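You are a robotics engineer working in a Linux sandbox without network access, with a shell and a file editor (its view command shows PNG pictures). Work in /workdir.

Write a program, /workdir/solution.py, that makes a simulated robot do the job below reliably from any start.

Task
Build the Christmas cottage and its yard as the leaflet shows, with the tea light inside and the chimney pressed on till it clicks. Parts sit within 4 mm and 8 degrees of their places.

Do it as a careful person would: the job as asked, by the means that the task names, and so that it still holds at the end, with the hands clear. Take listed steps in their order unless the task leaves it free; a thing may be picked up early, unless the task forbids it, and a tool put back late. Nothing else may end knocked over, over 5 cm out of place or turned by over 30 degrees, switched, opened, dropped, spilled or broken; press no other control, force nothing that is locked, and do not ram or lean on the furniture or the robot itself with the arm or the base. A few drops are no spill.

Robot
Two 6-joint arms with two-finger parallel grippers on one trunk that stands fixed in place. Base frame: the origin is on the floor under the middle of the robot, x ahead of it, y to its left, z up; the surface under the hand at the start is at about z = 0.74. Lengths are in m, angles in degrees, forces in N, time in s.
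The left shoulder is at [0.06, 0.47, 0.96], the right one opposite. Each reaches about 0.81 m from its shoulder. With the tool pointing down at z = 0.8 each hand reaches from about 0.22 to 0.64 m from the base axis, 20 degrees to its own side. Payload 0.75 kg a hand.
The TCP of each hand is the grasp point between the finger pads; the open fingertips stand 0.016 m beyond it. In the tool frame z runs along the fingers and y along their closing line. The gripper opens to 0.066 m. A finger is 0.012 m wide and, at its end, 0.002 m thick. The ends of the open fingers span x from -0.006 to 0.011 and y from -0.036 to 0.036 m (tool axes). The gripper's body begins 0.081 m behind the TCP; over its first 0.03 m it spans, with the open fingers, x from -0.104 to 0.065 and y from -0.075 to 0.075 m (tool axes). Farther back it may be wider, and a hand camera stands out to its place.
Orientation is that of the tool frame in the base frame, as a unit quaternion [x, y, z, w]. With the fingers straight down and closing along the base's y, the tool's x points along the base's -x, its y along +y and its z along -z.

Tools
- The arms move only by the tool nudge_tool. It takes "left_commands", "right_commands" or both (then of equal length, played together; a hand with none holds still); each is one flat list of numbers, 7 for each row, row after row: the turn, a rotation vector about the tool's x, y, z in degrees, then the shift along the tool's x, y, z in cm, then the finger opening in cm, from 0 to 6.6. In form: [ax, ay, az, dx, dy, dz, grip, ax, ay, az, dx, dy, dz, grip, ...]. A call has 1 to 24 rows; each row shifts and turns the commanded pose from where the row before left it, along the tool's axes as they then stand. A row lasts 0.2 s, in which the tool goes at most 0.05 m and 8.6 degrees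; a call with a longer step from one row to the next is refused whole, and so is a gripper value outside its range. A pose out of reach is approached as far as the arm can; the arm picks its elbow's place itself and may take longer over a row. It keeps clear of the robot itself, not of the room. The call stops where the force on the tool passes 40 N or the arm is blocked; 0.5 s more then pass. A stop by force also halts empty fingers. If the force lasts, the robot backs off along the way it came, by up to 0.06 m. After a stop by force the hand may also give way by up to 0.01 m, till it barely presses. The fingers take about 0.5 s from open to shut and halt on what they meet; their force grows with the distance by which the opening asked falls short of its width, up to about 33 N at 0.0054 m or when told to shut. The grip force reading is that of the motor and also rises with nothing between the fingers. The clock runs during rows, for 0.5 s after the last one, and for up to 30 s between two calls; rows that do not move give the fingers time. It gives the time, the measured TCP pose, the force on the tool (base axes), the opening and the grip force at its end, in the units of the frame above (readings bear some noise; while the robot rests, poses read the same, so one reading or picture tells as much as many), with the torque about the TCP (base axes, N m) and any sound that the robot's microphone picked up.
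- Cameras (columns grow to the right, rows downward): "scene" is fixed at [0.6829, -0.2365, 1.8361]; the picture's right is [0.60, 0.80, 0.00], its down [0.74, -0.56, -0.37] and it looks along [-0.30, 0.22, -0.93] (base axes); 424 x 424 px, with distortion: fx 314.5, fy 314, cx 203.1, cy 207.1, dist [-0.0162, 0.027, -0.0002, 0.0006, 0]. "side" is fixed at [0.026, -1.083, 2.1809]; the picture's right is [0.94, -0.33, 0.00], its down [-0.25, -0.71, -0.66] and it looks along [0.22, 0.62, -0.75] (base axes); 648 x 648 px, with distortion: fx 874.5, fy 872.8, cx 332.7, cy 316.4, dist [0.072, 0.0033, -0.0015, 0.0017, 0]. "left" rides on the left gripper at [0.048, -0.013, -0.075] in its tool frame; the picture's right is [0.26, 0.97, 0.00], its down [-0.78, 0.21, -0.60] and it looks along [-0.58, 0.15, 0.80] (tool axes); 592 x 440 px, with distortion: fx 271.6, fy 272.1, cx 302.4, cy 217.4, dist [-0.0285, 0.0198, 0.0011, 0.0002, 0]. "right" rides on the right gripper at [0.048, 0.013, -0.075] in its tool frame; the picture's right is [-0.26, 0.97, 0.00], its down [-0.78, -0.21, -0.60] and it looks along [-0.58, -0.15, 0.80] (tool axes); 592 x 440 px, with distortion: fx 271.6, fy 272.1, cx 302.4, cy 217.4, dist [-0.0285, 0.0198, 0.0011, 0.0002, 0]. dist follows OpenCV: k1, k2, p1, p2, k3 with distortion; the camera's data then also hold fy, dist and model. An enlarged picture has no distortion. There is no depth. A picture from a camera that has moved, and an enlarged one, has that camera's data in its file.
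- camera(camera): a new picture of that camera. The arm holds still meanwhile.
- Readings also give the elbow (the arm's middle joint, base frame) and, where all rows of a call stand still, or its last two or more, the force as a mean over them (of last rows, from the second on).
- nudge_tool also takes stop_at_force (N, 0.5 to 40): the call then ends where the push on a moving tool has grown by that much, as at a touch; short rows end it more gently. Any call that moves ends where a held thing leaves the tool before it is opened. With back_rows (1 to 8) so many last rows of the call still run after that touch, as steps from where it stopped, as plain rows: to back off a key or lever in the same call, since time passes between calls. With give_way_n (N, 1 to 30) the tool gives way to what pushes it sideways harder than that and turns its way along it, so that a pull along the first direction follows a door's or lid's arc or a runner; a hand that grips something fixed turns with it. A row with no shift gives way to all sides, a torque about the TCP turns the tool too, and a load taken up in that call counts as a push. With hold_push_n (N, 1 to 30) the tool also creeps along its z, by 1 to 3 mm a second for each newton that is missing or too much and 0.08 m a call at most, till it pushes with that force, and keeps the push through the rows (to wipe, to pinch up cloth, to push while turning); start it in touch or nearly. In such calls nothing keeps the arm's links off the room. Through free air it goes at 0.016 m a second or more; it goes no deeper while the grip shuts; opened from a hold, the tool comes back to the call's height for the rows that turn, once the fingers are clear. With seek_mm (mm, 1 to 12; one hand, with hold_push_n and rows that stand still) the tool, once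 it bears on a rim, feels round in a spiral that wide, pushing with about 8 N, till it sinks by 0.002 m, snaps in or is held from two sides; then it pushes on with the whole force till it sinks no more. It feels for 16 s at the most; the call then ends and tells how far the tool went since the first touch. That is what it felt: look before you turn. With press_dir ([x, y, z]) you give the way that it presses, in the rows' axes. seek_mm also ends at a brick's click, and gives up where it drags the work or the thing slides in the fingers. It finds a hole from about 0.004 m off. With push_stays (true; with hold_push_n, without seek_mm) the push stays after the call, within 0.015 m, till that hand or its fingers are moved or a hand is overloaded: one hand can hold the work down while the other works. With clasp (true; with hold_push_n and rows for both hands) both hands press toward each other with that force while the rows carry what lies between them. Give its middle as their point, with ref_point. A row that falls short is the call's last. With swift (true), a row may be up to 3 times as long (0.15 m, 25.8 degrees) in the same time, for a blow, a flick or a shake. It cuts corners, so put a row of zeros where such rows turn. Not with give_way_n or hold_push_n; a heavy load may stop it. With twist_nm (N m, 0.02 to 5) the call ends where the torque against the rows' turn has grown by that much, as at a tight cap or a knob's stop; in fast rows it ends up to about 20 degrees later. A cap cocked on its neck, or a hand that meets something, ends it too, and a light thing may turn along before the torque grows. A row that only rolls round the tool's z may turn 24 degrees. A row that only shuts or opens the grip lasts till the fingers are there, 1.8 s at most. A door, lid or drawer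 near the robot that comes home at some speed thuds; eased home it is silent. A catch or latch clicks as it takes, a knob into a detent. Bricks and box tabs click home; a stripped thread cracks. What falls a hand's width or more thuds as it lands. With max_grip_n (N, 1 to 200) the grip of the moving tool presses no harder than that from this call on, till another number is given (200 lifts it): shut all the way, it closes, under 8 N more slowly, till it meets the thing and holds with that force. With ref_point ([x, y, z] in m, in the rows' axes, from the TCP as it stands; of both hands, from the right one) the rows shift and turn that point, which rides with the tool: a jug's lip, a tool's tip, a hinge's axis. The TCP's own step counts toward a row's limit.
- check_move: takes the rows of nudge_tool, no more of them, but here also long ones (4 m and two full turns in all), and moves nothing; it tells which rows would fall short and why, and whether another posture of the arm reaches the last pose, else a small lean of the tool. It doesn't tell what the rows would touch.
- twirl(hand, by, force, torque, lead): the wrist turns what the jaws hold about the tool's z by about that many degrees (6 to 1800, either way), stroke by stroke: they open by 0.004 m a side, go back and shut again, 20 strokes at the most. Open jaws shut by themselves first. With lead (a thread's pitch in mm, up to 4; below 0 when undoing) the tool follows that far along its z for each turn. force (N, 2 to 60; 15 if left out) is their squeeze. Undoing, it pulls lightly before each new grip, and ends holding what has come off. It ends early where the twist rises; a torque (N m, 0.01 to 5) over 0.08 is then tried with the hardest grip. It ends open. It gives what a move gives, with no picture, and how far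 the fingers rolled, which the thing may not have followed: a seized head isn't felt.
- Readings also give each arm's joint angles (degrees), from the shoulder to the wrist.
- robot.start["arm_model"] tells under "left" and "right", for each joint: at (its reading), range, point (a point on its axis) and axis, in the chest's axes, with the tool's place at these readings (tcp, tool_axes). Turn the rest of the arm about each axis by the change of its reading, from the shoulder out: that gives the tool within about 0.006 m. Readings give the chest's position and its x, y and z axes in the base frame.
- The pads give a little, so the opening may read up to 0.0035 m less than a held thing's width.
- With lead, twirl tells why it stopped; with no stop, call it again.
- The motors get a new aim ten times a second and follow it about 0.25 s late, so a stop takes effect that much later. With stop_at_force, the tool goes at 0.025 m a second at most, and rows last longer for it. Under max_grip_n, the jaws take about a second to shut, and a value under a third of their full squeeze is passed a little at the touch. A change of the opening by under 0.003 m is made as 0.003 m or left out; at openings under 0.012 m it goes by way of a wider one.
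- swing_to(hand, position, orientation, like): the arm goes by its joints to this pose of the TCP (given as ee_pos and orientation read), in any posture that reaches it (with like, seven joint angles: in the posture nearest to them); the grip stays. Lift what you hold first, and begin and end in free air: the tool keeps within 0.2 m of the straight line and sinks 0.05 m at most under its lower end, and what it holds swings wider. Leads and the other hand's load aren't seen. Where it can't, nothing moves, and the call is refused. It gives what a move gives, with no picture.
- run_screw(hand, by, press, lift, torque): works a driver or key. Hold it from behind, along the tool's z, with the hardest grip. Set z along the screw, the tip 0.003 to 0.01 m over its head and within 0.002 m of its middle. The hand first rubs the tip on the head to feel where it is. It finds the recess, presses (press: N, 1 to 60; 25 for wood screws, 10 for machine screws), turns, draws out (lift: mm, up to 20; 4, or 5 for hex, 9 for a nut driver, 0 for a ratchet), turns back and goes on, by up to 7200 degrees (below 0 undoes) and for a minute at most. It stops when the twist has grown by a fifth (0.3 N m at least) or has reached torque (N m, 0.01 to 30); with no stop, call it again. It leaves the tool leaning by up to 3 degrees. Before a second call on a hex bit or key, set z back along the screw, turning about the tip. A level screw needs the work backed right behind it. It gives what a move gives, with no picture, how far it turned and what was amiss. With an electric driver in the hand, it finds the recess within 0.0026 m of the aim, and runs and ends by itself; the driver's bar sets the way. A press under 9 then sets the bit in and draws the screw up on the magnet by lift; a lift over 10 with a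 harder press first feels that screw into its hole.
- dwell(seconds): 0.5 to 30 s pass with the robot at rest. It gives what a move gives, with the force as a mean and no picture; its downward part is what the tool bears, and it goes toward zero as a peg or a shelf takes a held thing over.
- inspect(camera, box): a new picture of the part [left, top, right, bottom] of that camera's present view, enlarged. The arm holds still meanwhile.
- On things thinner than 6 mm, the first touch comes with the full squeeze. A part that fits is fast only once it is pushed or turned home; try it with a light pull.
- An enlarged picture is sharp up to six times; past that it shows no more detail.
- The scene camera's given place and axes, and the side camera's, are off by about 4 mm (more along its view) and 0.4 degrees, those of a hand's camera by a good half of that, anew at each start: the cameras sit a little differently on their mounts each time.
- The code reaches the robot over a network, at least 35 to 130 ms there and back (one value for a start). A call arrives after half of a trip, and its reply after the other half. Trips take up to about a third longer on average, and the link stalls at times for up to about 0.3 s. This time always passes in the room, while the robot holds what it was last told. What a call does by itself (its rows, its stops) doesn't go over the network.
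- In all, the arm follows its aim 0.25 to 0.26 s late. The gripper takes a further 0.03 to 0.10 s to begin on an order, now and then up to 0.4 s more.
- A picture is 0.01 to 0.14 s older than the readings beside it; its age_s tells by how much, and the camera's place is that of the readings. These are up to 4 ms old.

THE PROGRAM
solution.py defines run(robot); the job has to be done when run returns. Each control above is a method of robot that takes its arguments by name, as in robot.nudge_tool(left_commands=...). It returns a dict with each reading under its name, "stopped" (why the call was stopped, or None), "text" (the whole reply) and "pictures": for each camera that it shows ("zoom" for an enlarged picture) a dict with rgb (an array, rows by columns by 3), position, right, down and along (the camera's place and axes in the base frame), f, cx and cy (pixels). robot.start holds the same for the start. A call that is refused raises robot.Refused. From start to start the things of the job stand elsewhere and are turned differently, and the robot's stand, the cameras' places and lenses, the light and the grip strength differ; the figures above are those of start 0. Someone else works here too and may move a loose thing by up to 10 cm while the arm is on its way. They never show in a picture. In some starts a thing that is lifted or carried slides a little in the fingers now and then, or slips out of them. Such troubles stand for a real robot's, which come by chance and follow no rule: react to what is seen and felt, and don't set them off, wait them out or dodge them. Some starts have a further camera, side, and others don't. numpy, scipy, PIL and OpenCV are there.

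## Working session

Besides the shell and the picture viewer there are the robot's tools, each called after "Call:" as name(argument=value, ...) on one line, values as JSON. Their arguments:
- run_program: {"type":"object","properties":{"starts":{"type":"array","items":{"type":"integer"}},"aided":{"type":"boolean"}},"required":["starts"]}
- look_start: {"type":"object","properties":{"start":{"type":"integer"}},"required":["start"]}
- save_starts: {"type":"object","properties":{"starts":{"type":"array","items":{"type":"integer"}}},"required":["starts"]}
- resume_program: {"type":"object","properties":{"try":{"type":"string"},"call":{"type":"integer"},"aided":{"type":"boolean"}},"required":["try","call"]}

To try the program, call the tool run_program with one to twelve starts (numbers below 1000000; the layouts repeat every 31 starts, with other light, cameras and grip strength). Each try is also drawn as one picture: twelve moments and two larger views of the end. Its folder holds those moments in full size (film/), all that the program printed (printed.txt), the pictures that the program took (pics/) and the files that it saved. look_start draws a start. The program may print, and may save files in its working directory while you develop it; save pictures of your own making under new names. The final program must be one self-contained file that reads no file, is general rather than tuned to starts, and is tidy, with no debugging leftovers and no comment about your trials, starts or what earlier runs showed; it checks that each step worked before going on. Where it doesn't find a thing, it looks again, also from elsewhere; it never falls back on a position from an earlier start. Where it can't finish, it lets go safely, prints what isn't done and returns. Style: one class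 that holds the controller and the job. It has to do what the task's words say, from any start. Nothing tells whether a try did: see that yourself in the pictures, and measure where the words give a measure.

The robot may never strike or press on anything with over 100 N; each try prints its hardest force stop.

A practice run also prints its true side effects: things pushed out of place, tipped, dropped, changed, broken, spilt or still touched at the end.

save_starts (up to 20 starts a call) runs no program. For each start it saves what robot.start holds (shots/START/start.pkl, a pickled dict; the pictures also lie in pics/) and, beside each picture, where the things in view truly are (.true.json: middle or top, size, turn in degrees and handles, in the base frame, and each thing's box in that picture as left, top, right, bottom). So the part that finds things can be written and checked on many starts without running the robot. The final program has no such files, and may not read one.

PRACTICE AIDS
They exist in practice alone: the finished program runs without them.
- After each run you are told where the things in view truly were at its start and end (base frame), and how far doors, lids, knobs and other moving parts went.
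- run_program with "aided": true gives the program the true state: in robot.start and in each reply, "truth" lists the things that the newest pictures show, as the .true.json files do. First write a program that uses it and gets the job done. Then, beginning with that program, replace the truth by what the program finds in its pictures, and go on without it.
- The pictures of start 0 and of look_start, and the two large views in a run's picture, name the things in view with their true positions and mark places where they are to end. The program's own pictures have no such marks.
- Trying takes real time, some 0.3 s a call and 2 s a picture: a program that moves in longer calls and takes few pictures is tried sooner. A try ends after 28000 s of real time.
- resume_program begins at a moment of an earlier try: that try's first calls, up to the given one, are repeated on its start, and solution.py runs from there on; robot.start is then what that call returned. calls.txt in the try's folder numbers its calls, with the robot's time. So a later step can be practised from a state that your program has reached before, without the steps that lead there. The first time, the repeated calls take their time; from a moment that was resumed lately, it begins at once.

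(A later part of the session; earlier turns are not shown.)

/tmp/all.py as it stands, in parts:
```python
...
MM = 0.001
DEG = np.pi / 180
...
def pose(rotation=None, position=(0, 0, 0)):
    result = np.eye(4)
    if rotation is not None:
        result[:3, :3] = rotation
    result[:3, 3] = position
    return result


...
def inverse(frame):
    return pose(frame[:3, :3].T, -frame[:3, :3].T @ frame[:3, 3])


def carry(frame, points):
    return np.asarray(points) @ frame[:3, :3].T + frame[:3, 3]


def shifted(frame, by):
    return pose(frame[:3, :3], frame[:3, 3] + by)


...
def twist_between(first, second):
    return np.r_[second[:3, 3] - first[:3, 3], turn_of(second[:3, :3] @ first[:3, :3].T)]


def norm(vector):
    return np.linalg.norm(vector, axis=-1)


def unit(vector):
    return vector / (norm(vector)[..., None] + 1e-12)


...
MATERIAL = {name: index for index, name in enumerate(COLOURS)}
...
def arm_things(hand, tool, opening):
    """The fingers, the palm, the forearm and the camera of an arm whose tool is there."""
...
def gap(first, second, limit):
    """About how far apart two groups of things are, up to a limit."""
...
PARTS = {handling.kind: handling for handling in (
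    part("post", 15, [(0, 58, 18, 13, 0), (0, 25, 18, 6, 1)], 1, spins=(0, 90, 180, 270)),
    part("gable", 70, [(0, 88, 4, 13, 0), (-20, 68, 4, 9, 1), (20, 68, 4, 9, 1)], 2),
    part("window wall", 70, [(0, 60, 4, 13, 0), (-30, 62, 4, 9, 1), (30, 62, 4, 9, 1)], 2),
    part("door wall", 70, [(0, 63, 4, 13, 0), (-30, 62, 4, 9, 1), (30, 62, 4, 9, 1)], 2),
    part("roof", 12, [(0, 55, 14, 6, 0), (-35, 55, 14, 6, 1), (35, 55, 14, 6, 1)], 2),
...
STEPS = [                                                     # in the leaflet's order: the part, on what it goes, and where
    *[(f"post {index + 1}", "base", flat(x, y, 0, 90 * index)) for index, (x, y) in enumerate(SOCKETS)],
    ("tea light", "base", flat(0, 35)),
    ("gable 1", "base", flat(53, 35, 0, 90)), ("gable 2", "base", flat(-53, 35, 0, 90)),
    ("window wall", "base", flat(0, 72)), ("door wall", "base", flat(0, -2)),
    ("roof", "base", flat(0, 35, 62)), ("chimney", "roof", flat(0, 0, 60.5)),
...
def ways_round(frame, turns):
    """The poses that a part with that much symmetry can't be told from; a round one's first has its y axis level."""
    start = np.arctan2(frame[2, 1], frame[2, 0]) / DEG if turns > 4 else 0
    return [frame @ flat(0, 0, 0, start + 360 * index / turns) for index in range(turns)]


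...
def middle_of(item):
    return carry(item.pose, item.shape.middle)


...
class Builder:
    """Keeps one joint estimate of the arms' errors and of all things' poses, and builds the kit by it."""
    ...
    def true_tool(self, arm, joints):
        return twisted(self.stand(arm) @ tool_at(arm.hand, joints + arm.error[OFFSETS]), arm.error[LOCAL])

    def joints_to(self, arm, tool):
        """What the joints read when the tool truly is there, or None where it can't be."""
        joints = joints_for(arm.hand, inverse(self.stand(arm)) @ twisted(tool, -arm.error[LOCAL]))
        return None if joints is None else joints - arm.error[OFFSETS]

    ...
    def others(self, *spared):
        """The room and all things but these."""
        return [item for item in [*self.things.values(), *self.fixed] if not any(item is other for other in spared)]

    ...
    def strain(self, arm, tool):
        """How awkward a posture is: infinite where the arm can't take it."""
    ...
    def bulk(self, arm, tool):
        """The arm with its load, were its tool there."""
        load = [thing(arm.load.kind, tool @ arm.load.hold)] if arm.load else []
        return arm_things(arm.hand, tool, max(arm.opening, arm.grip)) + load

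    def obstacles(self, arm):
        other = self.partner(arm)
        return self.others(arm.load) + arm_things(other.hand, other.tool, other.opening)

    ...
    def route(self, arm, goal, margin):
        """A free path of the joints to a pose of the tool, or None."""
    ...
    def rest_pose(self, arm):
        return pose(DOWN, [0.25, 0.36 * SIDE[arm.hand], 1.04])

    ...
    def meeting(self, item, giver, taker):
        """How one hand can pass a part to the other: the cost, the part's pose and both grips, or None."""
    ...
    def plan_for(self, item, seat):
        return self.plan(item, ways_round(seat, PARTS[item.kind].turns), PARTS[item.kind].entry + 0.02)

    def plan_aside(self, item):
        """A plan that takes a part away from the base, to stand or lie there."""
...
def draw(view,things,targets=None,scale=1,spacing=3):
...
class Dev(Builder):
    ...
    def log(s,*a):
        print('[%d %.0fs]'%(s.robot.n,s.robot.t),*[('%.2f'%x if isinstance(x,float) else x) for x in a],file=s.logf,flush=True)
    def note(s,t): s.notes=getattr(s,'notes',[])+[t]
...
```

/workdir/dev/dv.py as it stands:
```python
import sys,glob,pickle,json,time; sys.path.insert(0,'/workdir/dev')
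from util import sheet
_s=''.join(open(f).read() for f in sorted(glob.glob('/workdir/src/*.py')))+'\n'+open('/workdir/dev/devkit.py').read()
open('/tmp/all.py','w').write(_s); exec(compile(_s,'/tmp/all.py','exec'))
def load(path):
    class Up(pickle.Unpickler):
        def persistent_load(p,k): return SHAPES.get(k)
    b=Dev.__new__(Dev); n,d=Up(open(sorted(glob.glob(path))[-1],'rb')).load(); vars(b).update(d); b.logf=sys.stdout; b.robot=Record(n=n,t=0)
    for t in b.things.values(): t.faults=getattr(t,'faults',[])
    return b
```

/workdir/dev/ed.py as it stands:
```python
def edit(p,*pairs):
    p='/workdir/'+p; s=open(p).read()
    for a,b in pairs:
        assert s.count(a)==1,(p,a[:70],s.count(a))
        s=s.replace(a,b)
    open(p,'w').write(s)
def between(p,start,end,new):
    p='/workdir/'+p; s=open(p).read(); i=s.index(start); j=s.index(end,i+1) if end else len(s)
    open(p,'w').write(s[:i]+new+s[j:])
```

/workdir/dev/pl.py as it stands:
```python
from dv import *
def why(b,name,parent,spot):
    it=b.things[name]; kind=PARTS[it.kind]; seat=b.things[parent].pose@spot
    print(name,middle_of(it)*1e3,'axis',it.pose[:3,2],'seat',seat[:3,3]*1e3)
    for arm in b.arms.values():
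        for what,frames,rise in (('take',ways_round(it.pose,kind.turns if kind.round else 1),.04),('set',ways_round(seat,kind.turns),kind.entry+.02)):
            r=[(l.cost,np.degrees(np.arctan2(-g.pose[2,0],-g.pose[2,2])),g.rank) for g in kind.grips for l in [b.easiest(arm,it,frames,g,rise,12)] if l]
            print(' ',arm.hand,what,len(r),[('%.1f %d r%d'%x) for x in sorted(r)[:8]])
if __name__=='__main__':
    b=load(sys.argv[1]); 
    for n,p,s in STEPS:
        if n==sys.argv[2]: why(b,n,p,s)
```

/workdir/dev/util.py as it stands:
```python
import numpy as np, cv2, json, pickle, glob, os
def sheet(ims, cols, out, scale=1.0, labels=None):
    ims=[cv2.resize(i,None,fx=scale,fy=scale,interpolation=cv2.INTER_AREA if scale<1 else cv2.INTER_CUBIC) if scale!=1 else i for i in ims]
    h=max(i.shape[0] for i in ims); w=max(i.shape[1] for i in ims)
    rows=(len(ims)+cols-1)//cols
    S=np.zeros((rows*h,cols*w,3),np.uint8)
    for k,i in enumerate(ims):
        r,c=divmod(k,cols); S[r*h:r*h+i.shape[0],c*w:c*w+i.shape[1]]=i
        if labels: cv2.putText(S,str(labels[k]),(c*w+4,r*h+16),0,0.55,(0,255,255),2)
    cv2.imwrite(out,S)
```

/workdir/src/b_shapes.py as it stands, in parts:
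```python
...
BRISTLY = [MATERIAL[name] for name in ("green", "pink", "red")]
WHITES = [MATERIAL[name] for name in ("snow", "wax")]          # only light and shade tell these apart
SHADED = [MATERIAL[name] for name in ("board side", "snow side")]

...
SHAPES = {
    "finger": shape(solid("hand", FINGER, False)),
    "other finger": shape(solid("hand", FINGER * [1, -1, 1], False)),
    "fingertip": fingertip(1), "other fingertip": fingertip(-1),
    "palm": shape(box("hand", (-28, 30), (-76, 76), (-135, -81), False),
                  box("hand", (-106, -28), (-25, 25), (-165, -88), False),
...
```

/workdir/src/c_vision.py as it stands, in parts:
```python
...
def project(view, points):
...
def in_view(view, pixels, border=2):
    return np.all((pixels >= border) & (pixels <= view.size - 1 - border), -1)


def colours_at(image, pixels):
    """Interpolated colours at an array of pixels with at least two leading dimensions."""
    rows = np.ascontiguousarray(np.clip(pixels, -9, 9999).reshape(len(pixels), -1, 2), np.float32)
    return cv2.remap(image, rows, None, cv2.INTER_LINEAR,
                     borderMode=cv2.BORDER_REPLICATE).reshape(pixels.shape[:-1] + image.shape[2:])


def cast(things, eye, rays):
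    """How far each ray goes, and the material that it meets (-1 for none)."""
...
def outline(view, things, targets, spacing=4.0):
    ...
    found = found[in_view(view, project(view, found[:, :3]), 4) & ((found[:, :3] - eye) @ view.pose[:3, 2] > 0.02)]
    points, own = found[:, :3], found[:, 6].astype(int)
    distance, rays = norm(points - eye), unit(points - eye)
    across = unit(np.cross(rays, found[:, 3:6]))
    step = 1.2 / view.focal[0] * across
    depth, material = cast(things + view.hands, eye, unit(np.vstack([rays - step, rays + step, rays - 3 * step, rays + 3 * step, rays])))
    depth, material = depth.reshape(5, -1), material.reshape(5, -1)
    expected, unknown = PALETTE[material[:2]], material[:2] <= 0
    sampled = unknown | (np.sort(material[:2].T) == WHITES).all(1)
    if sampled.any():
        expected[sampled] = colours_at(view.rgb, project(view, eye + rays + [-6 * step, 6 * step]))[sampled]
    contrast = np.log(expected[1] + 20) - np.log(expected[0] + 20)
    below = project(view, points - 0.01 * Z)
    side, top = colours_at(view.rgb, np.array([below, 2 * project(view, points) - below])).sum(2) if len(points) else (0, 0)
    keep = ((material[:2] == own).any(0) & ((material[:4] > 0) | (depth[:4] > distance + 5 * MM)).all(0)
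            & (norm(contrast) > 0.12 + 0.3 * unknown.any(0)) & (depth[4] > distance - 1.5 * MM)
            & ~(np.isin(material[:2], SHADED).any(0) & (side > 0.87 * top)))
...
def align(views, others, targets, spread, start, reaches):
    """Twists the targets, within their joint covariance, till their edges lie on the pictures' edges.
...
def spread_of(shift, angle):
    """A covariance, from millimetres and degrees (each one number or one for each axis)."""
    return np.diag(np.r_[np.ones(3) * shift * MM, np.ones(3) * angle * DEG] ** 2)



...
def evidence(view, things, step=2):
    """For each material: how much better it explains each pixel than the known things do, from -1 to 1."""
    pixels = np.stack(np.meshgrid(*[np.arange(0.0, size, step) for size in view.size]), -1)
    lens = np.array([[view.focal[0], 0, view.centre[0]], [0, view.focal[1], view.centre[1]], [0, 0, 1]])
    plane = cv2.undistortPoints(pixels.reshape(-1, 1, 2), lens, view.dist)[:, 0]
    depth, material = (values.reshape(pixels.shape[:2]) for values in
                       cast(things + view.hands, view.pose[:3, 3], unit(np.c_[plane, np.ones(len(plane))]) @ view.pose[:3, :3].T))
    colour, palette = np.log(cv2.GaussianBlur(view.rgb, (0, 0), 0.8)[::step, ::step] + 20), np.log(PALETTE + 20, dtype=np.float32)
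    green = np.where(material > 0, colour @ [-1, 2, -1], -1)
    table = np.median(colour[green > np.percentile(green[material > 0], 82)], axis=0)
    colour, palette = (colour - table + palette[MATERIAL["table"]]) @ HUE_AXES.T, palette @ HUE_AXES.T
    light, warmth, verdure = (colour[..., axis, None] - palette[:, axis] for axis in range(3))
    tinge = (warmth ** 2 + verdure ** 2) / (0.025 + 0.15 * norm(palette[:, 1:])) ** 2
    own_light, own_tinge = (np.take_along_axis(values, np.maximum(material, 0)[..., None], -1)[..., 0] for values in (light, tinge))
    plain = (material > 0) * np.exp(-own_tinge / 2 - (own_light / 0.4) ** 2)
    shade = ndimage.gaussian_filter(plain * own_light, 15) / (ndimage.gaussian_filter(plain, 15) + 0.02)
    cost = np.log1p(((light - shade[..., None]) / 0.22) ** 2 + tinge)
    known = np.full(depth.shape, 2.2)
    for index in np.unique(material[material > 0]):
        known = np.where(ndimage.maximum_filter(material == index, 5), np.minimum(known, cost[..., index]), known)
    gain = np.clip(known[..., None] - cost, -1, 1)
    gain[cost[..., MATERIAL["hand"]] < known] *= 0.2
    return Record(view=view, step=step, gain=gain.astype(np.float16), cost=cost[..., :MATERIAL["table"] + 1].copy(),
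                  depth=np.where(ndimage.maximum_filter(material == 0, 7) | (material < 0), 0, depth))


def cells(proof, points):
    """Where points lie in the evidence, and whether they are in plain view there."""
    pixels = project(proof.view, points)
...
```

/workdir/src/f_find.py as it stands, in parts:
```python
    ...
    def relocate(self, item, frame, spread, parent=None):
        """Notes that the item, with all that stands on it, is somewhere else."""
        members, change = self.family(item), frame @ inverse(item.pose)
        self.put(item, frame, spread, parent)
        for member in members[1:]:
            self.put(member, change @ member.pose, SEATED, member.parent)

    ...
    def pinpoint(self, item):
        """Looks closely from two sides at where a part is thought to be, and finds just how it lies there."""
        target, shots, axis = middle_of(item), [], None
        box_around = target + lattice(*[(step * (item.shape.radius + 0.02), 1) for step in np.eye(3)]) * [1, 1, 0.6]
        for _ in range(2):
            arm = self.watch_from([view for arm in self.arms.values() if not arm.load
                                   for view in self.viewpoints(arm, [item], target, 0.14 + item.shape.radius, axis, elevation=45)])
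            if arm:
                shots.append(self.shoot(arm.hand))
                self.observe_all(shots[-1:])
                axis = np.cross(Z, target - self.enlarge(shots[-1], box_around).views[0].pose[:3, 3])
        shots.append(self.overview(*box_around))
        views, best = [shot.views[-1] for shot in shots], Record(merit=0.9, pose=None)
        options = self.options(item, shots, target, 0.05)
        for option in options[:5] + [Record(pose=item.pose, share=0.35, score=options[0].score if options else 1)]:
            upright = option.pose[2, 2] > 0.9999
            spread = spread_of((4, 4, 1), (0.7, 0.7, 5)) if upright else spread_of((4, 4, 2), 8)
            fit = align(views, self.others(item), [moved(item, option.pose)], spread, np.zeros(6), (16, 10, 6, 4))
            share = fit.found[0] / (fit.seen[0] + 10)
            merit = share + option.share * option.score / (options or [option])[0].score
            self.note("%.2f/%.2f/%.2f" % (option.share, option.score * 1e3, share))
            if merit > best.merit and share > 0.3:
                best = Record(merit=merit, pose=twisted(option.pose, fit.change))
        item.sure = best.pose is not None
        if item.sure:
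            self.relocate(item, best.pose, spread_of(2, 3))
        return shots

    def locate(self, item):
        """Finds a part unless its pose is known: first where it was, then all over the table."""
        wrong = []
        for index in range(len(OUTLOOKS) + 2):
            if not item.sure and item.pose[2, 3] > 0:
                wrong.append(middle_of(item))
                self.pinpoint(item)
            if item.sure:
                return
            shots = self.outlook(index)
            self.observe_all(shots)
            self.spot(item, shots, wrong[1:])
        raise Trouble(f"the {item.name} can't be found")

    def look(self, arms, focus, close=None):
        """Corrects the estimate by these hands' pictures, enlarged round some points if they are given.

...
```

```bash
cd /workdir && dev/show v/a.png 1 300 runs/029_start7/see/pin244.jpg runs/029_start34/see/pin258.jpg runs/029_start41/see/pin408.jpg runs/029_start46/see/pin366.jpg; ls runs/029_start{7,34,41,46}/cp_pin* | tr '\n' ' '
```

```text
runs/029_start34/cp_pin_61.pkl runs/029_start34/cp_pin_781.pkl runs/029_start34/cp_pin_931.pkl runs/029_start34/cp_pinktree_703.pkl runs/029_start41/cp_pin_1617.pkl runs/029_start41/cp_pin_1634.pkl runs/029_start41/cp_pin_1650.pkl runs/029_start41/cp_pin_1666.pkl runs/029_start41/cp_pin_1711.pkl runs/029_start41/cp_pin_1727.pkl runs/029_start41/cp_pin_1743.pkl runs/029_start41/cp_pin_1787.pkl runs/029_start41/cp_pin_1803.pkl runs/029_start41/cp_pin_1819.pkl runs/029_start41/cp_pin_1842.pkl runs/029_start41/cp_pinktree_1464.pkl runs/029_start46/cp_pin_1432.pkl runs/029_start46/cp_pin_1455.pkl runs/029_start46/cp_pin_1481.pkl runs/029_start46/cp_pin_1505.pkl runs/029_start46/cp_pin_1521.pkl runs/029_start46/cp_pin_1540.pkl runs/029_start46/cp_pin_1556.pkl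 runs/029_start46/cp_pin_1593.pkl runs/029_start46/cp_pin_1609.pkl runs/029_start46/cp_pin_1629.pkl runs/029_start46/cp_pinktree_1301.pkl runs/029_start7/cp_pin_1011.pkl runs/029_start7/cp_pin_1028.pkl runs/029_start7/cp_pin_1080.pkl runs/029_start7/cp_pin_1097.pkl runs/029_start7/cp_pin_903.pkl runs/029_start7/cp_pin_933.pkl runs/029_start7/cp_pin_950.pkl runs/029_start7/cp_pin_966.pkl runs/029_start7/cp_pinktree_751.pkl 
```

View /workdir/v/a.png

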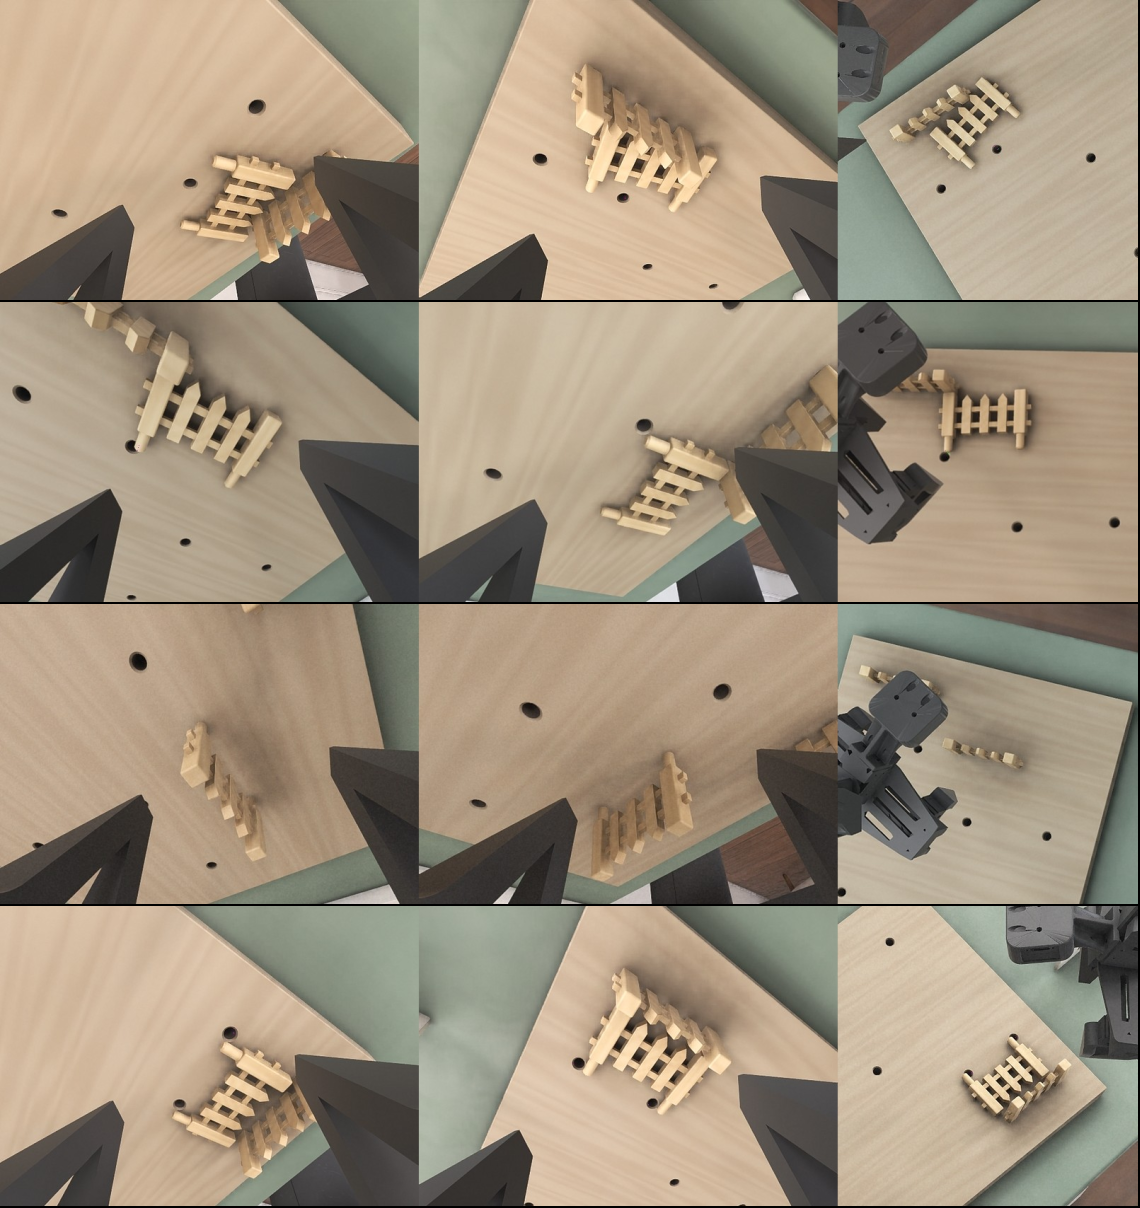

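```bash
cd /workdir && export OMP_NUM_THREADS=1 OPENBLAS_NUM_THREADS=1 && cat > /tmp/e.py <<'EOF'
import sys; sys.path.insert(0,'/workdir/dev')
from ed import *
edit('src/c_vision.py',
('''    """For each material: how much better it explains each pixel than the known things do, from -1 to 1."""
''','''    """For each material: how much better it explains each pixel than the known things do, from -1 to 1.

    Pine has about the boards' colour; on them it shows by being lighter and warmer than what is round it.
    """
'''),
("""    gain[cost[..., MATERIAL["hand"]] < known] *= 0.2
""","""    gain[cost[..., MATERIAL["hand"]] < known] *= 0.2
    wooden = ndimage.minimum_filter(material == MATERIAL["board"], 5) & (own_tinge < 9)
    if wooden.any():
        glow, blur = colour @ [10, 20, 0], 5 * MM * view.focal[0] / np.median(depth[wooden]) / step
        glow -= ndimage.gaussian_filter(wooden * glow, blur) / (ndimage.gaussian_filter(wooden * 1.0, blur) + 1e-6)
        gain[wooden, MATERIAL["pine"]] = np.clip(glow[wooden] - 0.1, -1, 1)
"""))
edit('src/f_find.py',
("""            self.relocate(item, best.pose, spread_of(2, 3))
        return shots
""","""            self.relocate(item, best.pose, spread_of(2, 3))
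            if item.kind == "post":
                self.find_grooves(item, views)
        return shots

    def find_grooves(self, item, views):
        \"\"\"Turns a post's pose till its grooves lie where the views show dark stripes.\"\"\"
        frames, depths = ways_round(item.pose, 4), np.zeros(4)
        stripes = np.array([[(9, y, z) for z in range(6, 62, 4)] for y in (-5.5, 0, 5.5)]) * MM
        for index, view in product(range(4), views):
            eye, points = view.pose[:3, 3], carry(frames[index], stripes)
            rays = (points - eye).reshape(-1, 3)
            bare = (cast(self.others(item) + view.hands, eye, unit(rays))[0] > norm(rays)).reshape(3, -1).all(0)
            left, middle, right = np.log(colours_at(view.rgb, project(view, points)).sum(2) + 1)
            facing = max(-unit(rays[0]) @ frames[index][:3, 0], 0)
            depths[index] += facing ** 2 * np.clip(np.minimum(left, right) - middle - 0.13, -0.13, 0.13) @ bare
        self.note("grooves %s" % depths)
        item.pose = frames[np.argmax(depths + np.roll(depths, -1))]
"""))
EOF
python /tmp/e.py; cat > dev/t42.py <<'EOF'
# replays pinpoint on the saved shots of a failed pin
from dv import *
ims=[]
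for f in sys.argv[1:]:
    b=load(f); name,before,shots=b.pin; it=b.things[name]; it.pose=before; S=list(shots); b.notes=[]
    b.watch_from=lambda views:(S[0].arm if len(S)>1 else None); b.viewpoints=lambda *a,**k:[]
    b.shoot=lambda *a:S.pop(0); b.observe_all=lambda *a:None; b.enlarge=lambda s,p:s; b.overview=lambda *a:S.pop(0)
    t=time.time(); Builder.pinpoint(b,it)
    print(f[9:],name,it.sure,middle_of(it)*1e3,'tilt %.0f'%np.degrees(np.arccos(it.pose[2,2].clip(-1,1))),*b.notes,'%.0fs'%(time.time()-t))
    ims.append(np.hstack([cv2.resize(draw(h.views[-1],b.others(),[it],spacing=1.5),(400,300)) for h in (shots*2)[:3]]))
    if it.sure:
        n,p,s=next(x for x in STEPS if x[0]==name); b.plan_for(it,b.things[p].pose@s)
cv2.imwrite('v/a.png',np.vstack(ims))
EOF
python dev/t42.py runs/029_start7/cp_pin_903.pkl runs/029_start34/cp_pin_931.pkl runs/029_start41/cp_pin_1617.pkl runs/029_start46/cp_pin_1432.pkl
```

```text
start7/cp_pin_903.pkl fence 1 False [ 399.81 -347.22  752.  ] tilt 1 0.58/2.89/0.00 0.60/2.89/0.00 0.39/1.72/0.00 0.36/1.66/0.00 0.34/1.64/0.23 0.35/2.89/0.08 3s
start34/cp_pin_931.pkl fence 1 True [ 390.4  -307.79  762.84] tilt 90 0.59/3.16/0.09 0.62/3.13/0.33 0.35/1.85/0.00 0.38/1.72/0.08 0.34/1.68/0.00 0.35/3.16/0.33 3s
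[931 0s] PLAN fence 1 2.2s start right -83/r3 0.59 end left 10/r2 0.12 meet 10/r2 0.7 = 8.9
start41/cp_pin_1617.pkl fence 1 False [ 405.81 -263.24  752.  ] tilt 1 0.27/0.78/0.33 0.23/0.66/0.17 0.16/0.48/0.00 0.35/0.78/0.00 2s
start46/cp_pin_1432.pkl fence 1 False [ 417.75 -245.88  752.  ] tilt 1 0.64/3.65/0.29 0.63/3.56/0.09 0.53/2.68/0.09 0.39/2.16/0.09 0.39/1.97/0.00 0.35/3.65/0.21 3s
```

```bash
cd /workdir && export OMP_NUM_THREADS=1 OPENBLAS_NUM_THREADS=1 && cat > /tmp/e.py <<'EOF'
import sys; sys.path.insert(0,'/workdir/dev')
from ed import *
edit('src/c_vision.py',
("""(np.sort(material[:2].T) == WHITES).all(1)""","""(np.sort(material[:2].T)[:, None] == ALIKE).all(2).any(1)"""))
edit('src/b_shapes.py',
("""WHITES = [MATERIAL[name] for name in ("snow", "wax")]          # only light and shade tell these apart
""","""ALIKE = [(MATERIAL["snow"], MATERIAL["wax"]), (MATERIAL["board"], MATERIAL["pine"])]  # told apart only by light and shade
"""))
EOF
python /tmp/e.py; python dev/t42.py runs/029_start7/cp_pin_903.pkl runs/029_start34/cp_pin_931.pkl runs/029_start41/cp_pin_1617.pkl runs/029_start46/cp_pin_1432.pkl
cat > dev/t40.py <<'EOF'
from dv import *
class Up(pickle.Unpickler):
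    def persistent_load(p,k): return SHAPES.get(k)
R={}; A=list(ALIKE)
for f in [g for s in (32,33,35,36,39,40) for g in sorted(glob.glob('runs/028_start%d/see/*.pkl'%s))]:
    r=Up(open(f,'rb')).load(); v=r.view; base=r.things['board']; rgb=v.rgb
    for it in r.things.values():
        if not('fence' in it.kind or 'tree' in it.kind) or norm((it.pose-base.pose)[:3,3])>0.16 or not in_view(v,project(v,middle_of(it)),100): continue
        v.rgb=cv2.imdecode(rgb,1).astype(np.float32)
        others=[t for t in r.things.values() if t is not it]+r.fixed; out=[]
        for W in (A[:1],A):
            ALIKE[:]=W
            a=align([v],others,[it],spread_of(1,1),np.zeros(6),(7,4,2.5)); out+=[a.seen[0],(a.found[0]+4)/(a.seen[0]+4),norm(a.change[:3])*1e3,norm(a.change[3:])/DEG]
        R.setdefault(it.kind[-4:],[]).append(out)
for k,x in R.items(): print(k,len(x)); print(np.percentile(x,[0,10,50,90,100],axis=0))
EOF
python dev/t40.py
```

```text
start7/cp_pin_903.pkl fence 1 True [ 371.18 -342.87  762.63] tilt 90 0.58/2.89/0.80 0.60/2.89/0.64 0.39/1.72/0.43 0.36/1.66/0.49 0.34/1.64/0.53 0.35/2.89/0.44 3s
[903 0s] PLAN fence 1 0.1s none
start34/cp_pin_931.pkl fence 1 True [ 390.78 -307.29  762.54] tilt 90 0.59/3.16/0.70 0.62/3.13/0.82 0.35/1.85/0.34 0.38/1.72/0.39 0.34/1.68/0.59 0.35/3.16/0.41 3s
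[931 0s] PLAN fence 1 2.2s start right -83/r3 0.68 end left 10/r2 0.12 meet 10/r2 0.7 = 9.0
start41/cp_pin_1617.pkl fence 1 True [ 406.03 -263.21  782.32] tilt 0 0.27/0.78/0.77 0.23/0.66/0.42 0.16/0.48/0.41 0.35/0.78/0.49 3s
[1617 0s] PLAN fence 1 0.6s start right 10/r1 0.02 end right 10/r1 0.10  = 1.1
start46/cp_pin_1432.pkl fence 1 True [ 392.64 -242.03  764.34] tilt 90 0.64/3.65/0.80 0.63/3.56/0.61 0.53/2.68/0.59 0.39/2.16/0.52 0.39/1.97/0.52 0.35/3.65/0.46 3s
[1432 0s] PLAN fence 1 0.1s none
ence 55
[[  0.     0.71   0.     0.     0.     0.67   0.     0.  ]
 [  0.     0.8    0.     0.     0.     0.76   0.     0.  ]
 [  0.     1.     0.     0.    12.     0.94   0.12   0.07]
 [ 14.     1.     0.15   0.13 141.2    1.     0.46   0.48]
 [ 27.     1.     0.36   0.38 151.     1.     1.59   0.96]]
tree 24
[[  0.     0.6    0.     0.     0.     0.75   0.     0.  ]
 [  0.     0.91   0.     0.     0.     0.88   0.     0.  ]
 [ 27.     0.97   0.09   0.1   29.5    0.97   0.12   0.1 ]
 [120.5    1.     0.4    0.22 137.8    1.     0.56   0.32]
 [145.     1.     0.55   0.25 148.     1.     1.02   0.36]]
```

```bash
cd /workdir && grep -hE "PIN#.*(pink)" runs/029_start42/log.txt | cut -c1-190; grep -hE "PIN#.*(chim)" runs/029_start46/log.txt | cut -c1-190; ls runs/029_start42/see/pin1[5-9]* runs/029_start46/see/pin[23]* | tr '\n' ' '
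```

```text
[37 73s] PIN#22 pink tree True [ 545.41 -418.58  753.29] tilt 105 0.68/1.55/0.77 0.54/1.30/0.63 0.41/0.73/0.42 0.37/0.67/0.47 0.20/0.39/0.18 0.35/1.55/0.77
[585 968s] PIN#157 pink tree False [ 529.06 -335.61  731.78] tilt 107 0.35/1000.00/0.00
[601 997s] PIN#163 pink tree False [ 464.56 -470.05  774.59] tilt 148 0.38/0.36/0.24 0.37/0.30/0.47 0.33/0.24/0.24 0.23/0.16/0.34 0.23/0.16/0.35 0.35/0.36/0.27
[617 1021s] PIN#169 pink tree False [388.25  84.58 772.96] tilt 101 0.36/0.07/0.19 0.15/0.06/0.20 0.21/0.06/0.25 0.15/0.06/0.26 0.12/0.06/0.26 0.35/0.07/0.40
[634 1050s] PIN#175 pink tree False [509.43 413.7  783.58] tilt 130 0.35/1000.00/0.14
[656 1082s] PIN#184 pink tree False [ 615.15 -281.28  785.86] tilt 0 0.35/1000.00/0.54
[687 1135s] PIN#196 pink tree False [ 479.62 -480.3   750.72] tilt 131 0.50/0.21/0.37 0.26/0.18/0.32 0.32/0.13/0.41 0.31/0.13/0.29 0.71/0.12/0.30 0.35/0.21/0.27
[703 1162s] PIN#202 pink tree False [ 471.86 -462.19  779.68] tilt 175 0.36/0.32/0.32 0.33/0.25/0.45 0.36/0.22/0.27 0.44/0.21/0.22 0.30/0.19/0.35 0.35/0.32/0.20
[718 1182s] PIN#208 pink tree False [ 618.67 -275.82  785.85] tilt 0 0.35/1000.00/0.47
[756 1249s] PIN#223 pink tree True [ 478.09 -482.35  751.37] tilt 142 0.92/0.21/0.39 0.72/0.20/0.29 0.81/0.18/0.28 0.64/0.18/0.42 0.74/0.16/0.30 0.35/0.21/0.32
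[65 127s] PIN#31 chimney True [511.07 -90.87 768.07] tilt 85 0.33/0.59/0.91 0.25/0.44/0.89 0.22/0.38/0.46 0.19/0.33/0.11 0.18/0.30/0.14 0.35/0.59/0.74
[1172 1882s] PIN#297 chimney True [460.74 -23.07 746.98] tilt 88 0.64/0.72/0.64 0.47/0.57/0.49 0.41/0.47/0.37 0.38/0.42/0.41 0.32/0.34/0.31 0.35/0.72/0.14
runs/029_start42/see/pin157.jpg runs/029_start42/see/pin163.jpg runs/029_start42/see/pin169.jpg runs/029_start42/see/pin175.jpg runs/029_start42/see/pin184.jpg runs/029_start42/see/pin196.jpg runs/029_start46/see/pin272.jpg runs/029_start46/see/pin276.jpg runs/029_start46/see/pin297.jpg runs/029_start46/see/pin366.jpg runs/029_start46/see/pin375.jpg runs/029_start46/see/pin384.jpg runs/029_start46/see/pin393.jpg runs/029_start46/see/pin399.jpg 
```

```bash
cd /workdir && dev/show v/a.png 1 260 runs/029_start42/see/pin163.jpg runs/029_start42/see/pin196.jpg runs/029_start46/see/pin297.jpg runs/029_start31/see/pin047.jpg
```

```text
(no output)
```

View /workdir/v/a.png

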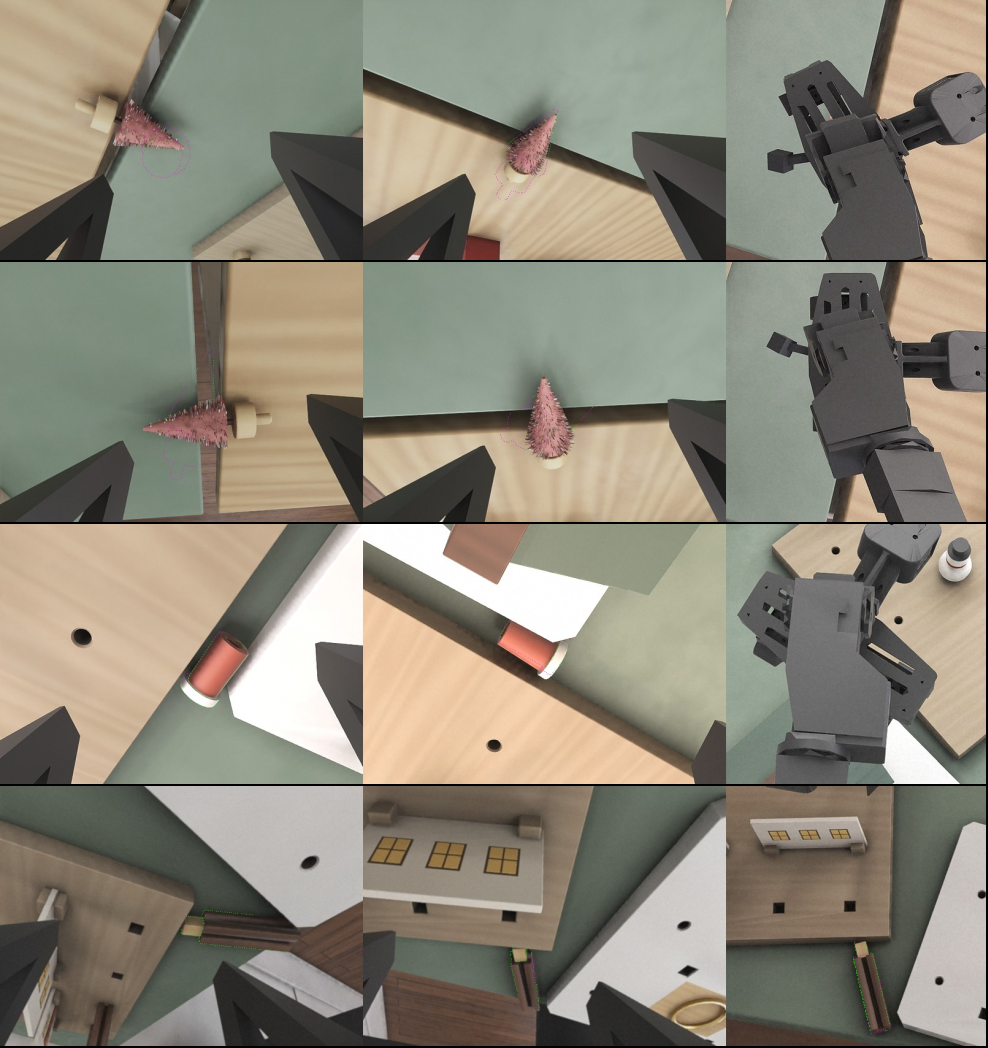

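```bash
cd /workdir && export OMP_NUM_THREADS=1 OPENBLAS_NUM_THREADS=1 && cat > /tmp/t.py <<'EOF'
import sys; sys.path.insert(0,'/workdir/dev')
from pl import *
b=load('runs/029_start31/cp_failpost2*'); it=b.things['post 2']; print(it.pose[:3,:3]); why(b,*STEPS[1])
for g in PARTS['post'].grips:
    tool=it.pose@g.pose
    if tool[2,2]<-0.9:
        for arm in b.arms.values():
            p=arm_things(arm.hand,tool,g.width+.009)
            print(g.rank,tool[:3,2],tool[:3,0],arm.hand,b.strain(arm,tool),[(o.name,round(gap(p[:2],[o],.007)*1e3,1)) for o in b.others() if gap(p[:2],[o],.007)<.003], b.joints_to(arm,tool)/DEG if b.joints_to(arm,tool) is not None else None)
b=load('runs/029_start46/cp_failchim*'); why(b,*STEPS[10]); it=b.things['chimney']
for g in PARTS['chimney'].grips:
  for fr in ways_round(it.pose,24):
    tool=fr@g.pose
    if tool[2,2]<-0.99:
        for arm in b.arms.values():
            p=arm_things(arm.hand,tool,g.width+.009)
            print(g.rank,tool[:3,2],arm.hand,b.strain(arm,tool),[(o.name,round(gap(p[:2],[o],.007)*1e3,1),round(gap(p[2:],[o],.02)*1e3,1)) for o in b.others() if gap(p,[o],.01)<.008])
EOF
python /tmp/t.py 2>&1 | cut -c1-200 | head -40
```

```text
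[[-0.43 -0.03 -0.9 ]
 [ 0.9   0.09 -0.43]
 [ 0.09 -1.   -0.01]]
post 2 [318.18 212.08 748.81] axis [-0.9  -0.43 -0.01] seat [382.5   93.56 760.21]
  left take 0 []
  left set 67 ['0.0 0 r0', '0.0 0 r1', '0.0 0 r0', '0.0 0 r1', '0.0 0 r0', '0.0 0 r0', '0.0 0 r1', '0.0 0 r1']
  right take 0 []
  right set 6 ['0.5 -29 r0', '0.8 29 r0', '0.9 -20 r0', '1.0 -20 r1', '1.6 20 r0', '2.3 20 r1']
0 [ 0.21  0.19 -0.96] [0.88 0.4  0.27] left 0.0 [('base', np.float64(-5.8)), ('room', np.float64(-7.6))] [ 58.85  29.46 117.04 -24.93  41.24 -72.  ]
0 [ 0.21  0.19 -0.96] [0.88 0.4  0.27] right inf [('base', np.float64(-5.8)), ('room', np.float64(-7.6))] None
1 [ 0.21  0.19 -0.96] [0.88 0.4  0.27] left 0.0 [('base', np.float64(1.3)), ('room', np.float64(-0.4))] [ 54.04  28.84 115.98 -25.15  41.58 -76.92]
1 [ 0.21  0.19 -0.96] [0.88 0.4  0.27] right inf [('base', np.float64(1.3)), ('room', np.float64(-0.4))] None
0 [-0.03  0.09 -1.  ] [0.9  0.43 0.01] left 0.0 [('base', np.float64(-5.9)), ('room', np.float64(-6.5))] [ 50.8   29.15 114.93  -2.15  42.01 -97.87]
0 [-0.03  0.09 -1.  ] [0.9  0.43 0.01] right inf [('base', np.float64(-5.9)), ('room', np.float64(-6.5))] None
1 [-0.03  0.09 -1.  ] [0.9  0.43 0.01] left 0.0 [('room', np.float64(0.9))] [  46.02   29.11  112.66   -2.61   44.16 -102.36]
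1 [-0.03  0.09 -1.  ] [0.9  0.43 0.01] right inf [('room', np.float64(0.9))] None
0 [-0.26 -0.03 -0.97] [ 0.86  0.44 -0.24] left 0.0 [('base', np.float64(-5.9)), ('room', np.float64(-7.8))] [  43.17   31.71  111.22   16.32   49.31 -118.69]
0 [-0.26 -0.03 -0.97] [ 0.86  0.44 -0.24] right inf [('base', np.float64(-5.9)), ('room', np.float64(-7.8))] None
0 [ 0.21  0.19 -0.96] [-0.88 -0.4  -0.27] left 0.0 [('base', np.float64(-6.0)), ('room', np.float64(-5.3))] [ 57.95  29.28 116.89 -24.98  41.33 107.07]
0 [ 0.21  0.19 -0.96] [-0.88 -0.4  -0.27] right inf [('base', np.float64(-6.0)), ('room', np.float64(-5.3))] None
1 [-0.26 -0.03 -0.97] [ 0.86  0.44 -0.24] left 0.0 [('room', np.float64(-0.6))] [  38.58   32.33  107.71   14.44   52.83 -121.34]
1 [-0.26 -0.03 -0.97] [ 0.86  0.44 -0.24] right inf [('room', np.float64(-0.6))] None
1 [ 0.21  0.19 -0.96] [-0.88 -0.4  -0.27] left 0.0 [('base', np.float64(1.4)), ('room', np.float64(-0.7))] [ 53.16  28.72 115.71 -25.12  41.72 102.11]
1 [ 0.21  0.19 -0.96] [-0.88 -0.4  -0.27] right inf [('base', np.float64(1.4)), ('room', np.float64(-0.7))] None
0 [-0.03  0.09 -1.  ] [-0.9  -0.43 -0.01] left 0.0 [('base', np.float64(-5.9)), ('room', np.float64(-3.9))] [ 49.91  29.3  114.59  -2.25  42.18  81.32]
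0 [-0.03  0.09 -1.  ] [-0.9  -0.43 -0.01] right inf [('base', np.float64(-5.9)), ('room', np.float64(-3.9))] None
1 [-0.03  0.09 -1.  ] [-0.9  -0.43 -0.01] left 0.0 [('room', np.float64(0.9))] [ 45.17  29.33 112.2   -2.7   44.38  76.85]
1 [-0.03  0.09 -1.  ] [-0.9  -0.43 -0.01] right inf [('room', np.float64(0.9))] None
0 [-0.26 -0.03 -0.97] [-0.86 -0.44  0.24] left 0.0 [('base', np.float64(-5.9)), ('room', np.float64(-4.9))] [ 42.36  32.16 110.71  16.09  49.49  60.7 ]
0 [-0.26 -0.03 -0.97] [-0.86 -0.44  0.24] right inf [('base', np.float64(-5.9)), ('room', np.float64(-4.9))] None
1 [-0.26 -0.03 -0.97] [-0.86 -0.44  0.24] left 0.0 [('room', np.float64(-0.3))] [ 37.83  32.83 107.09  14.21  53.05  58.1 ]
1 [-0.26 -0.03 -0.97] [-0.86 -0.44  0.24] right inf [('room', np.float64(-0.3))] None
chimney [460.74 -23.07 746.98] axis [ 1.   -0.    0.04] seat [404.56 114.86 882.28]
  left take 0 []
  left set 43 ['0.0 0 r0', '0.0 0 r1', '0.0 0 r2', '0.0 10 r0', '0.0 -10 r0', '0.0 -10 r1', '0.0 -10 r2', '0.0 10 r1']
  right take 0 []
  right set 26 ['0.3 -45 r0', '0.3 45 r0', '0.3 -45 r1', '0.3 45 r1', '0.3 -45 r2', '0.3 45 r2', '0.5 -59 r0', '0.5 59 r0']
0 [ 0.04 -0.   -1.  ] left inf [('base', np.float64(-3.4), 20.0), ('board', np.float64(-2.3), 20.0), ('post 3', 7.0, np.float64(7.1)), ('roof', 7.0, np.float64(-2.1)), ('chimney', np.float64(4.4), 20.
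0 [ 0.04 -0.   -1.  ] right inf [('base', np.float64(-3.4), 20.0), ('board', np.float64(-2.3), 20.0), ('post 3', 7.0, np.float64(7.1)), ('roof', 7.0, np.float64(-2.1)), ('chimney', np.float64(4.4), 20
3 [ 0.04 -0.   -1.  ] left inf [('base', np.float64(-3.5), 20.0), ('board', np.float64(3.2), 20.0), ('roof', 7.0, np.float64(4.2)), ('chimney', np.float64(3.9), 20.0), ('room', np.float64(1.7), 20.0)]
```

```bash
cd /workdir && export OMP_NUM_THREADS=1 OPENBLAS_NUM_THREADS=1 && tail -42 runs/029_start43/log.txt | grep -E "PLAN|TROUBLE" | head -5; grep -B3 -A3 "no free way" runs/029_start{7,41,42}/log.txt | grep -E "PLAN|TROUBLE|closed|passed" | cut -c1-150; cat > /tmp/t.py <<'EOF'
import sys; sys.path.insert(0,'/workdir/dev')
from pl import *
b=load('runs/029_start43/cp_end*'); it=b.things['door wall']; p=b.plan_aside(it)
for a in b.arms.values(): print(a.hand,a.tool[:3,3],a.tool[:3,2],a.joints/DEG,a.load and a.load.name,b.strain(a,a.tool), bool(b.route(a,b.rest_pose(a),0.005)))
arm=it.holder
goal=p.meeting.frame@inverse(p.meeting.hold) if p.meeting else shifted(p.end.frame,0.04*Z)@inverse(it.hold)
print(goal[:3,3],goal[:3,2],b.joints_to(arm,goal)/DEG,[(o.name,gap(b.bulk(arm,goal),[o],.03)) for o in b.obstacles(arm) if gap(b.bulk(arm,goal),[o],.03)<.03])
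print([bool(b.route(arm,goal,m)) for m in (.025,.005)])
EOF
python /tmp/t.py 2>&1 | cut -c1-250 | head -20
```

```text
[1266 1975s] TROUBLE the door wall doesn't go in
[1267 1977s] PLAN door wall 4.3s start left 11/r0 0.00 end right 90/r2 0.00 meet 90/r2 0.3 = 5.9
[1267 1977s] TROUBLE there is no free way
[1267 1977s] PLAN door wall 4.4s start left 11/r0 0.00 end right 90/r2 0.00 meet 90/r2 0.3 = 5.9
[1267 1977s] TROUBLE there is no free way
runs/029_start7/log.txt-[759 1325s] closed red tree 36.00 37.00 [-0.09  0.   -0.27 -0.    0.18 -0.  ]
runs/029_start7/log.txt-[761 1328s] PLAN red tree 0.1s start right 30/r0 0.00 end right 30/r0 0.20  = 0.4
runs/029_start7/log.txt:[764 1342s] TROUBLE there is no free way
runs/029_start7/log.txt-[766 1348s] PLAN red tree 0.1s start right 30/r0 0.00 end right 30/r0 0.20  = 0.4
runs/029_start41/log.txt-[834 1246s] passed window wall
runs/029_start41/log.txt-[834 1246s] PLAN window wall 1.3s start right -101/r1 0.00 end left 10/r2 0.15 meet 10/r2 0.0 = 6.2
runs/029_start41/log.txt:[834 1246s] TROUBLE there is no free way
runs/029_start41/log.txt-[835 1254s] PLAN window wall 1.2s start right -101/r1 0.00 end left 10/r2 0.15 meet 10/r2 0.0 = 6.2
runs/029_start42/log.txt-[853 1465s] closed snowman 30.00 32.00 [-0.11 -0.    0.62  0.    0.19 -0.  ]
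runs/029_start42/log.txt-[855 1468s] PLAN snowman 4.8s start right -119/r1 0.00 end left 20/r0 0.06 meet 20/r0 0.3 = 5.4
runs/029_start42/log.txt:[856 1477s] TROUBLE there is no free way
runs/029_start42/log.txt-[857 1481s] PLAN snowman 4.6s start right -119/r1 0.00 end left 20/r0 0.06 meet 20/r0 0.3 = 5.4
[1267 0s] PLAN door wall 4.3s start left 11/r0 0.00 end right 90/r2 0.00 meet 90/r2 0.3 = 5.9
left [0.41 0.07 0.98] [ 0.02  0.18 -0.98] [ 51.15  49.38  28.73  -6.3  109.74 135.93] door wall 1.7248520655076889 False
right [0.29 0.04 0.94] [ 0.47  0.27 -0.84] [ 74.71  26.78  81.31 -30.37  49.95  58.56] None 0.0 False
[0.39 0.02 1.07] [ 0.21 -0.76 -0.62] [ 45.15  12.13  86.59  38.31  39.79 -74.63] [('palm', np.float64(0.0061854753376003185))]
[False, False]
```

```bash
cd /workdir && export OMP_NUM_THREADS=1 OPENBLAS_NUM_THREADS=1 && cat > dev/t43.py <<'EOF'
from dv import *
for f in sys.argv[1:]:
    b=load(f); print(f)
    for a in b.arms.values():
        why=[]
        def passable(arm,path,margin):
            obstacles, tools = b.obstacles(arm), [b.true_tool(arm, joints) for joints in path]
            gone = np.cumsum([0] + [norm(twist_between(*pair) * [1, 1, 1, 0.12, 0.12, 0.12]) for pair in zip(tools, tools[1:])])
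            ends = [max(gap(b.bulk(arm, tool), obstacles, margin), 0) - 3 * MM for tool in (tools[0], tools[-1])]
            needed = np.minimum(margin, np.minimum(ends[0] + 0.2 * gone, ends[1] + 0.2 * (gone[-1] - gone)))
            for t,n,g in zip(tools,needed,gone):
                if n>0 and gap(b.bulk(arm,t),obstacles,n)<n:
                    why.append('%.0f:'%(g*1e3)+next(p.name+'/'+o.name for p in b.bulk(arm,t) for o in obstacles if gap([p],[o],n)<n)); return False
            return True
        b.passable=passable; t=time.time(); r=b.route(a,b.rest_pose(a),0.012)
        print(' ',a.hand,a.tool[:3,3],a.tool[:3,2],a.load and a.load.name,bool(r),'%.1fs'%(time.time()-t),len(why),why[:6])
EOF
python dev/t43.py runs/029_start43/cp_end* runs/029_start7/cp_trouble_764* runs/029_start41/cp_trouble_834* runs/029_start42/cp_trouble_856* | cut -c1-260
```

```text
runs/029_start43/cp_end_1267.pkl
  left [0.41 0.07 0.98] [ 0.02  0.18 -0.98] door wall False 0.2s 12 ['20:palm/palm', '20:palm/palm', '20:palm/palm', '22:palm/palm', '22:palm/palm', '22:palm/palm']
  right [0.29 0.04 0.94] [ 0.47  0.27 -0.84] None False 0.2s 12 ['21:palm/palm', '21:palm/palm', '21:palm/palm', '20:palm/palm', '20:palm/palm', '20:palm/palm']
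runs/029_start7/cp_trouble_764.pkl
  left [0.36 0.14 0.83] [ 0.86 -0.12 -0.49] None False 0.2s 12 ['23:other finger/roof', '20:other finger/roof', '20:other finger/roof', '20:other finger/roof', '20:other finger/roof', '20:other finger/roof']
  right [ 0.42 -0.06  0.83] [-0.16  0.47 -0.87] red tree True 0.1s 0 []
runs/029_start41/cp_trouble_834.pkl
  left [0.32 0.2  1.03] [ 0.26 -0.87 -0.42] None False 0.2s 12 ['9:finger/window wall', '9:finger/window wall', '9:finger/window wall', '9:finger/window wall', '20:other finger/window wall', '20:other finger/window wall']
  right [0.34 0.11 1.01] [ 0.05  0.85 -0.53] window wall False 0.2s 12 ['17:window wall/finger', '17:window wall/finger', '17:window wall/finger', '17:window wall/finger', '20:window wall/finger', '20:window wall/finger']
runs/029_start42/cp_trouble_856.pkl
  left [0.38 0.22 0.83] [-0.52 -0.49 -0.7 ] None False 0.4s 12 ['45:finger/red tree', '20:finger/roof', '20:finger/roof', '20:finger/roof', '20:finger/roof', '20:finger/roof']
  right [ 0.33 -0.17  0.98] [ 0.04  0.9  -0.43] snowman True 0.1s 0 []
```

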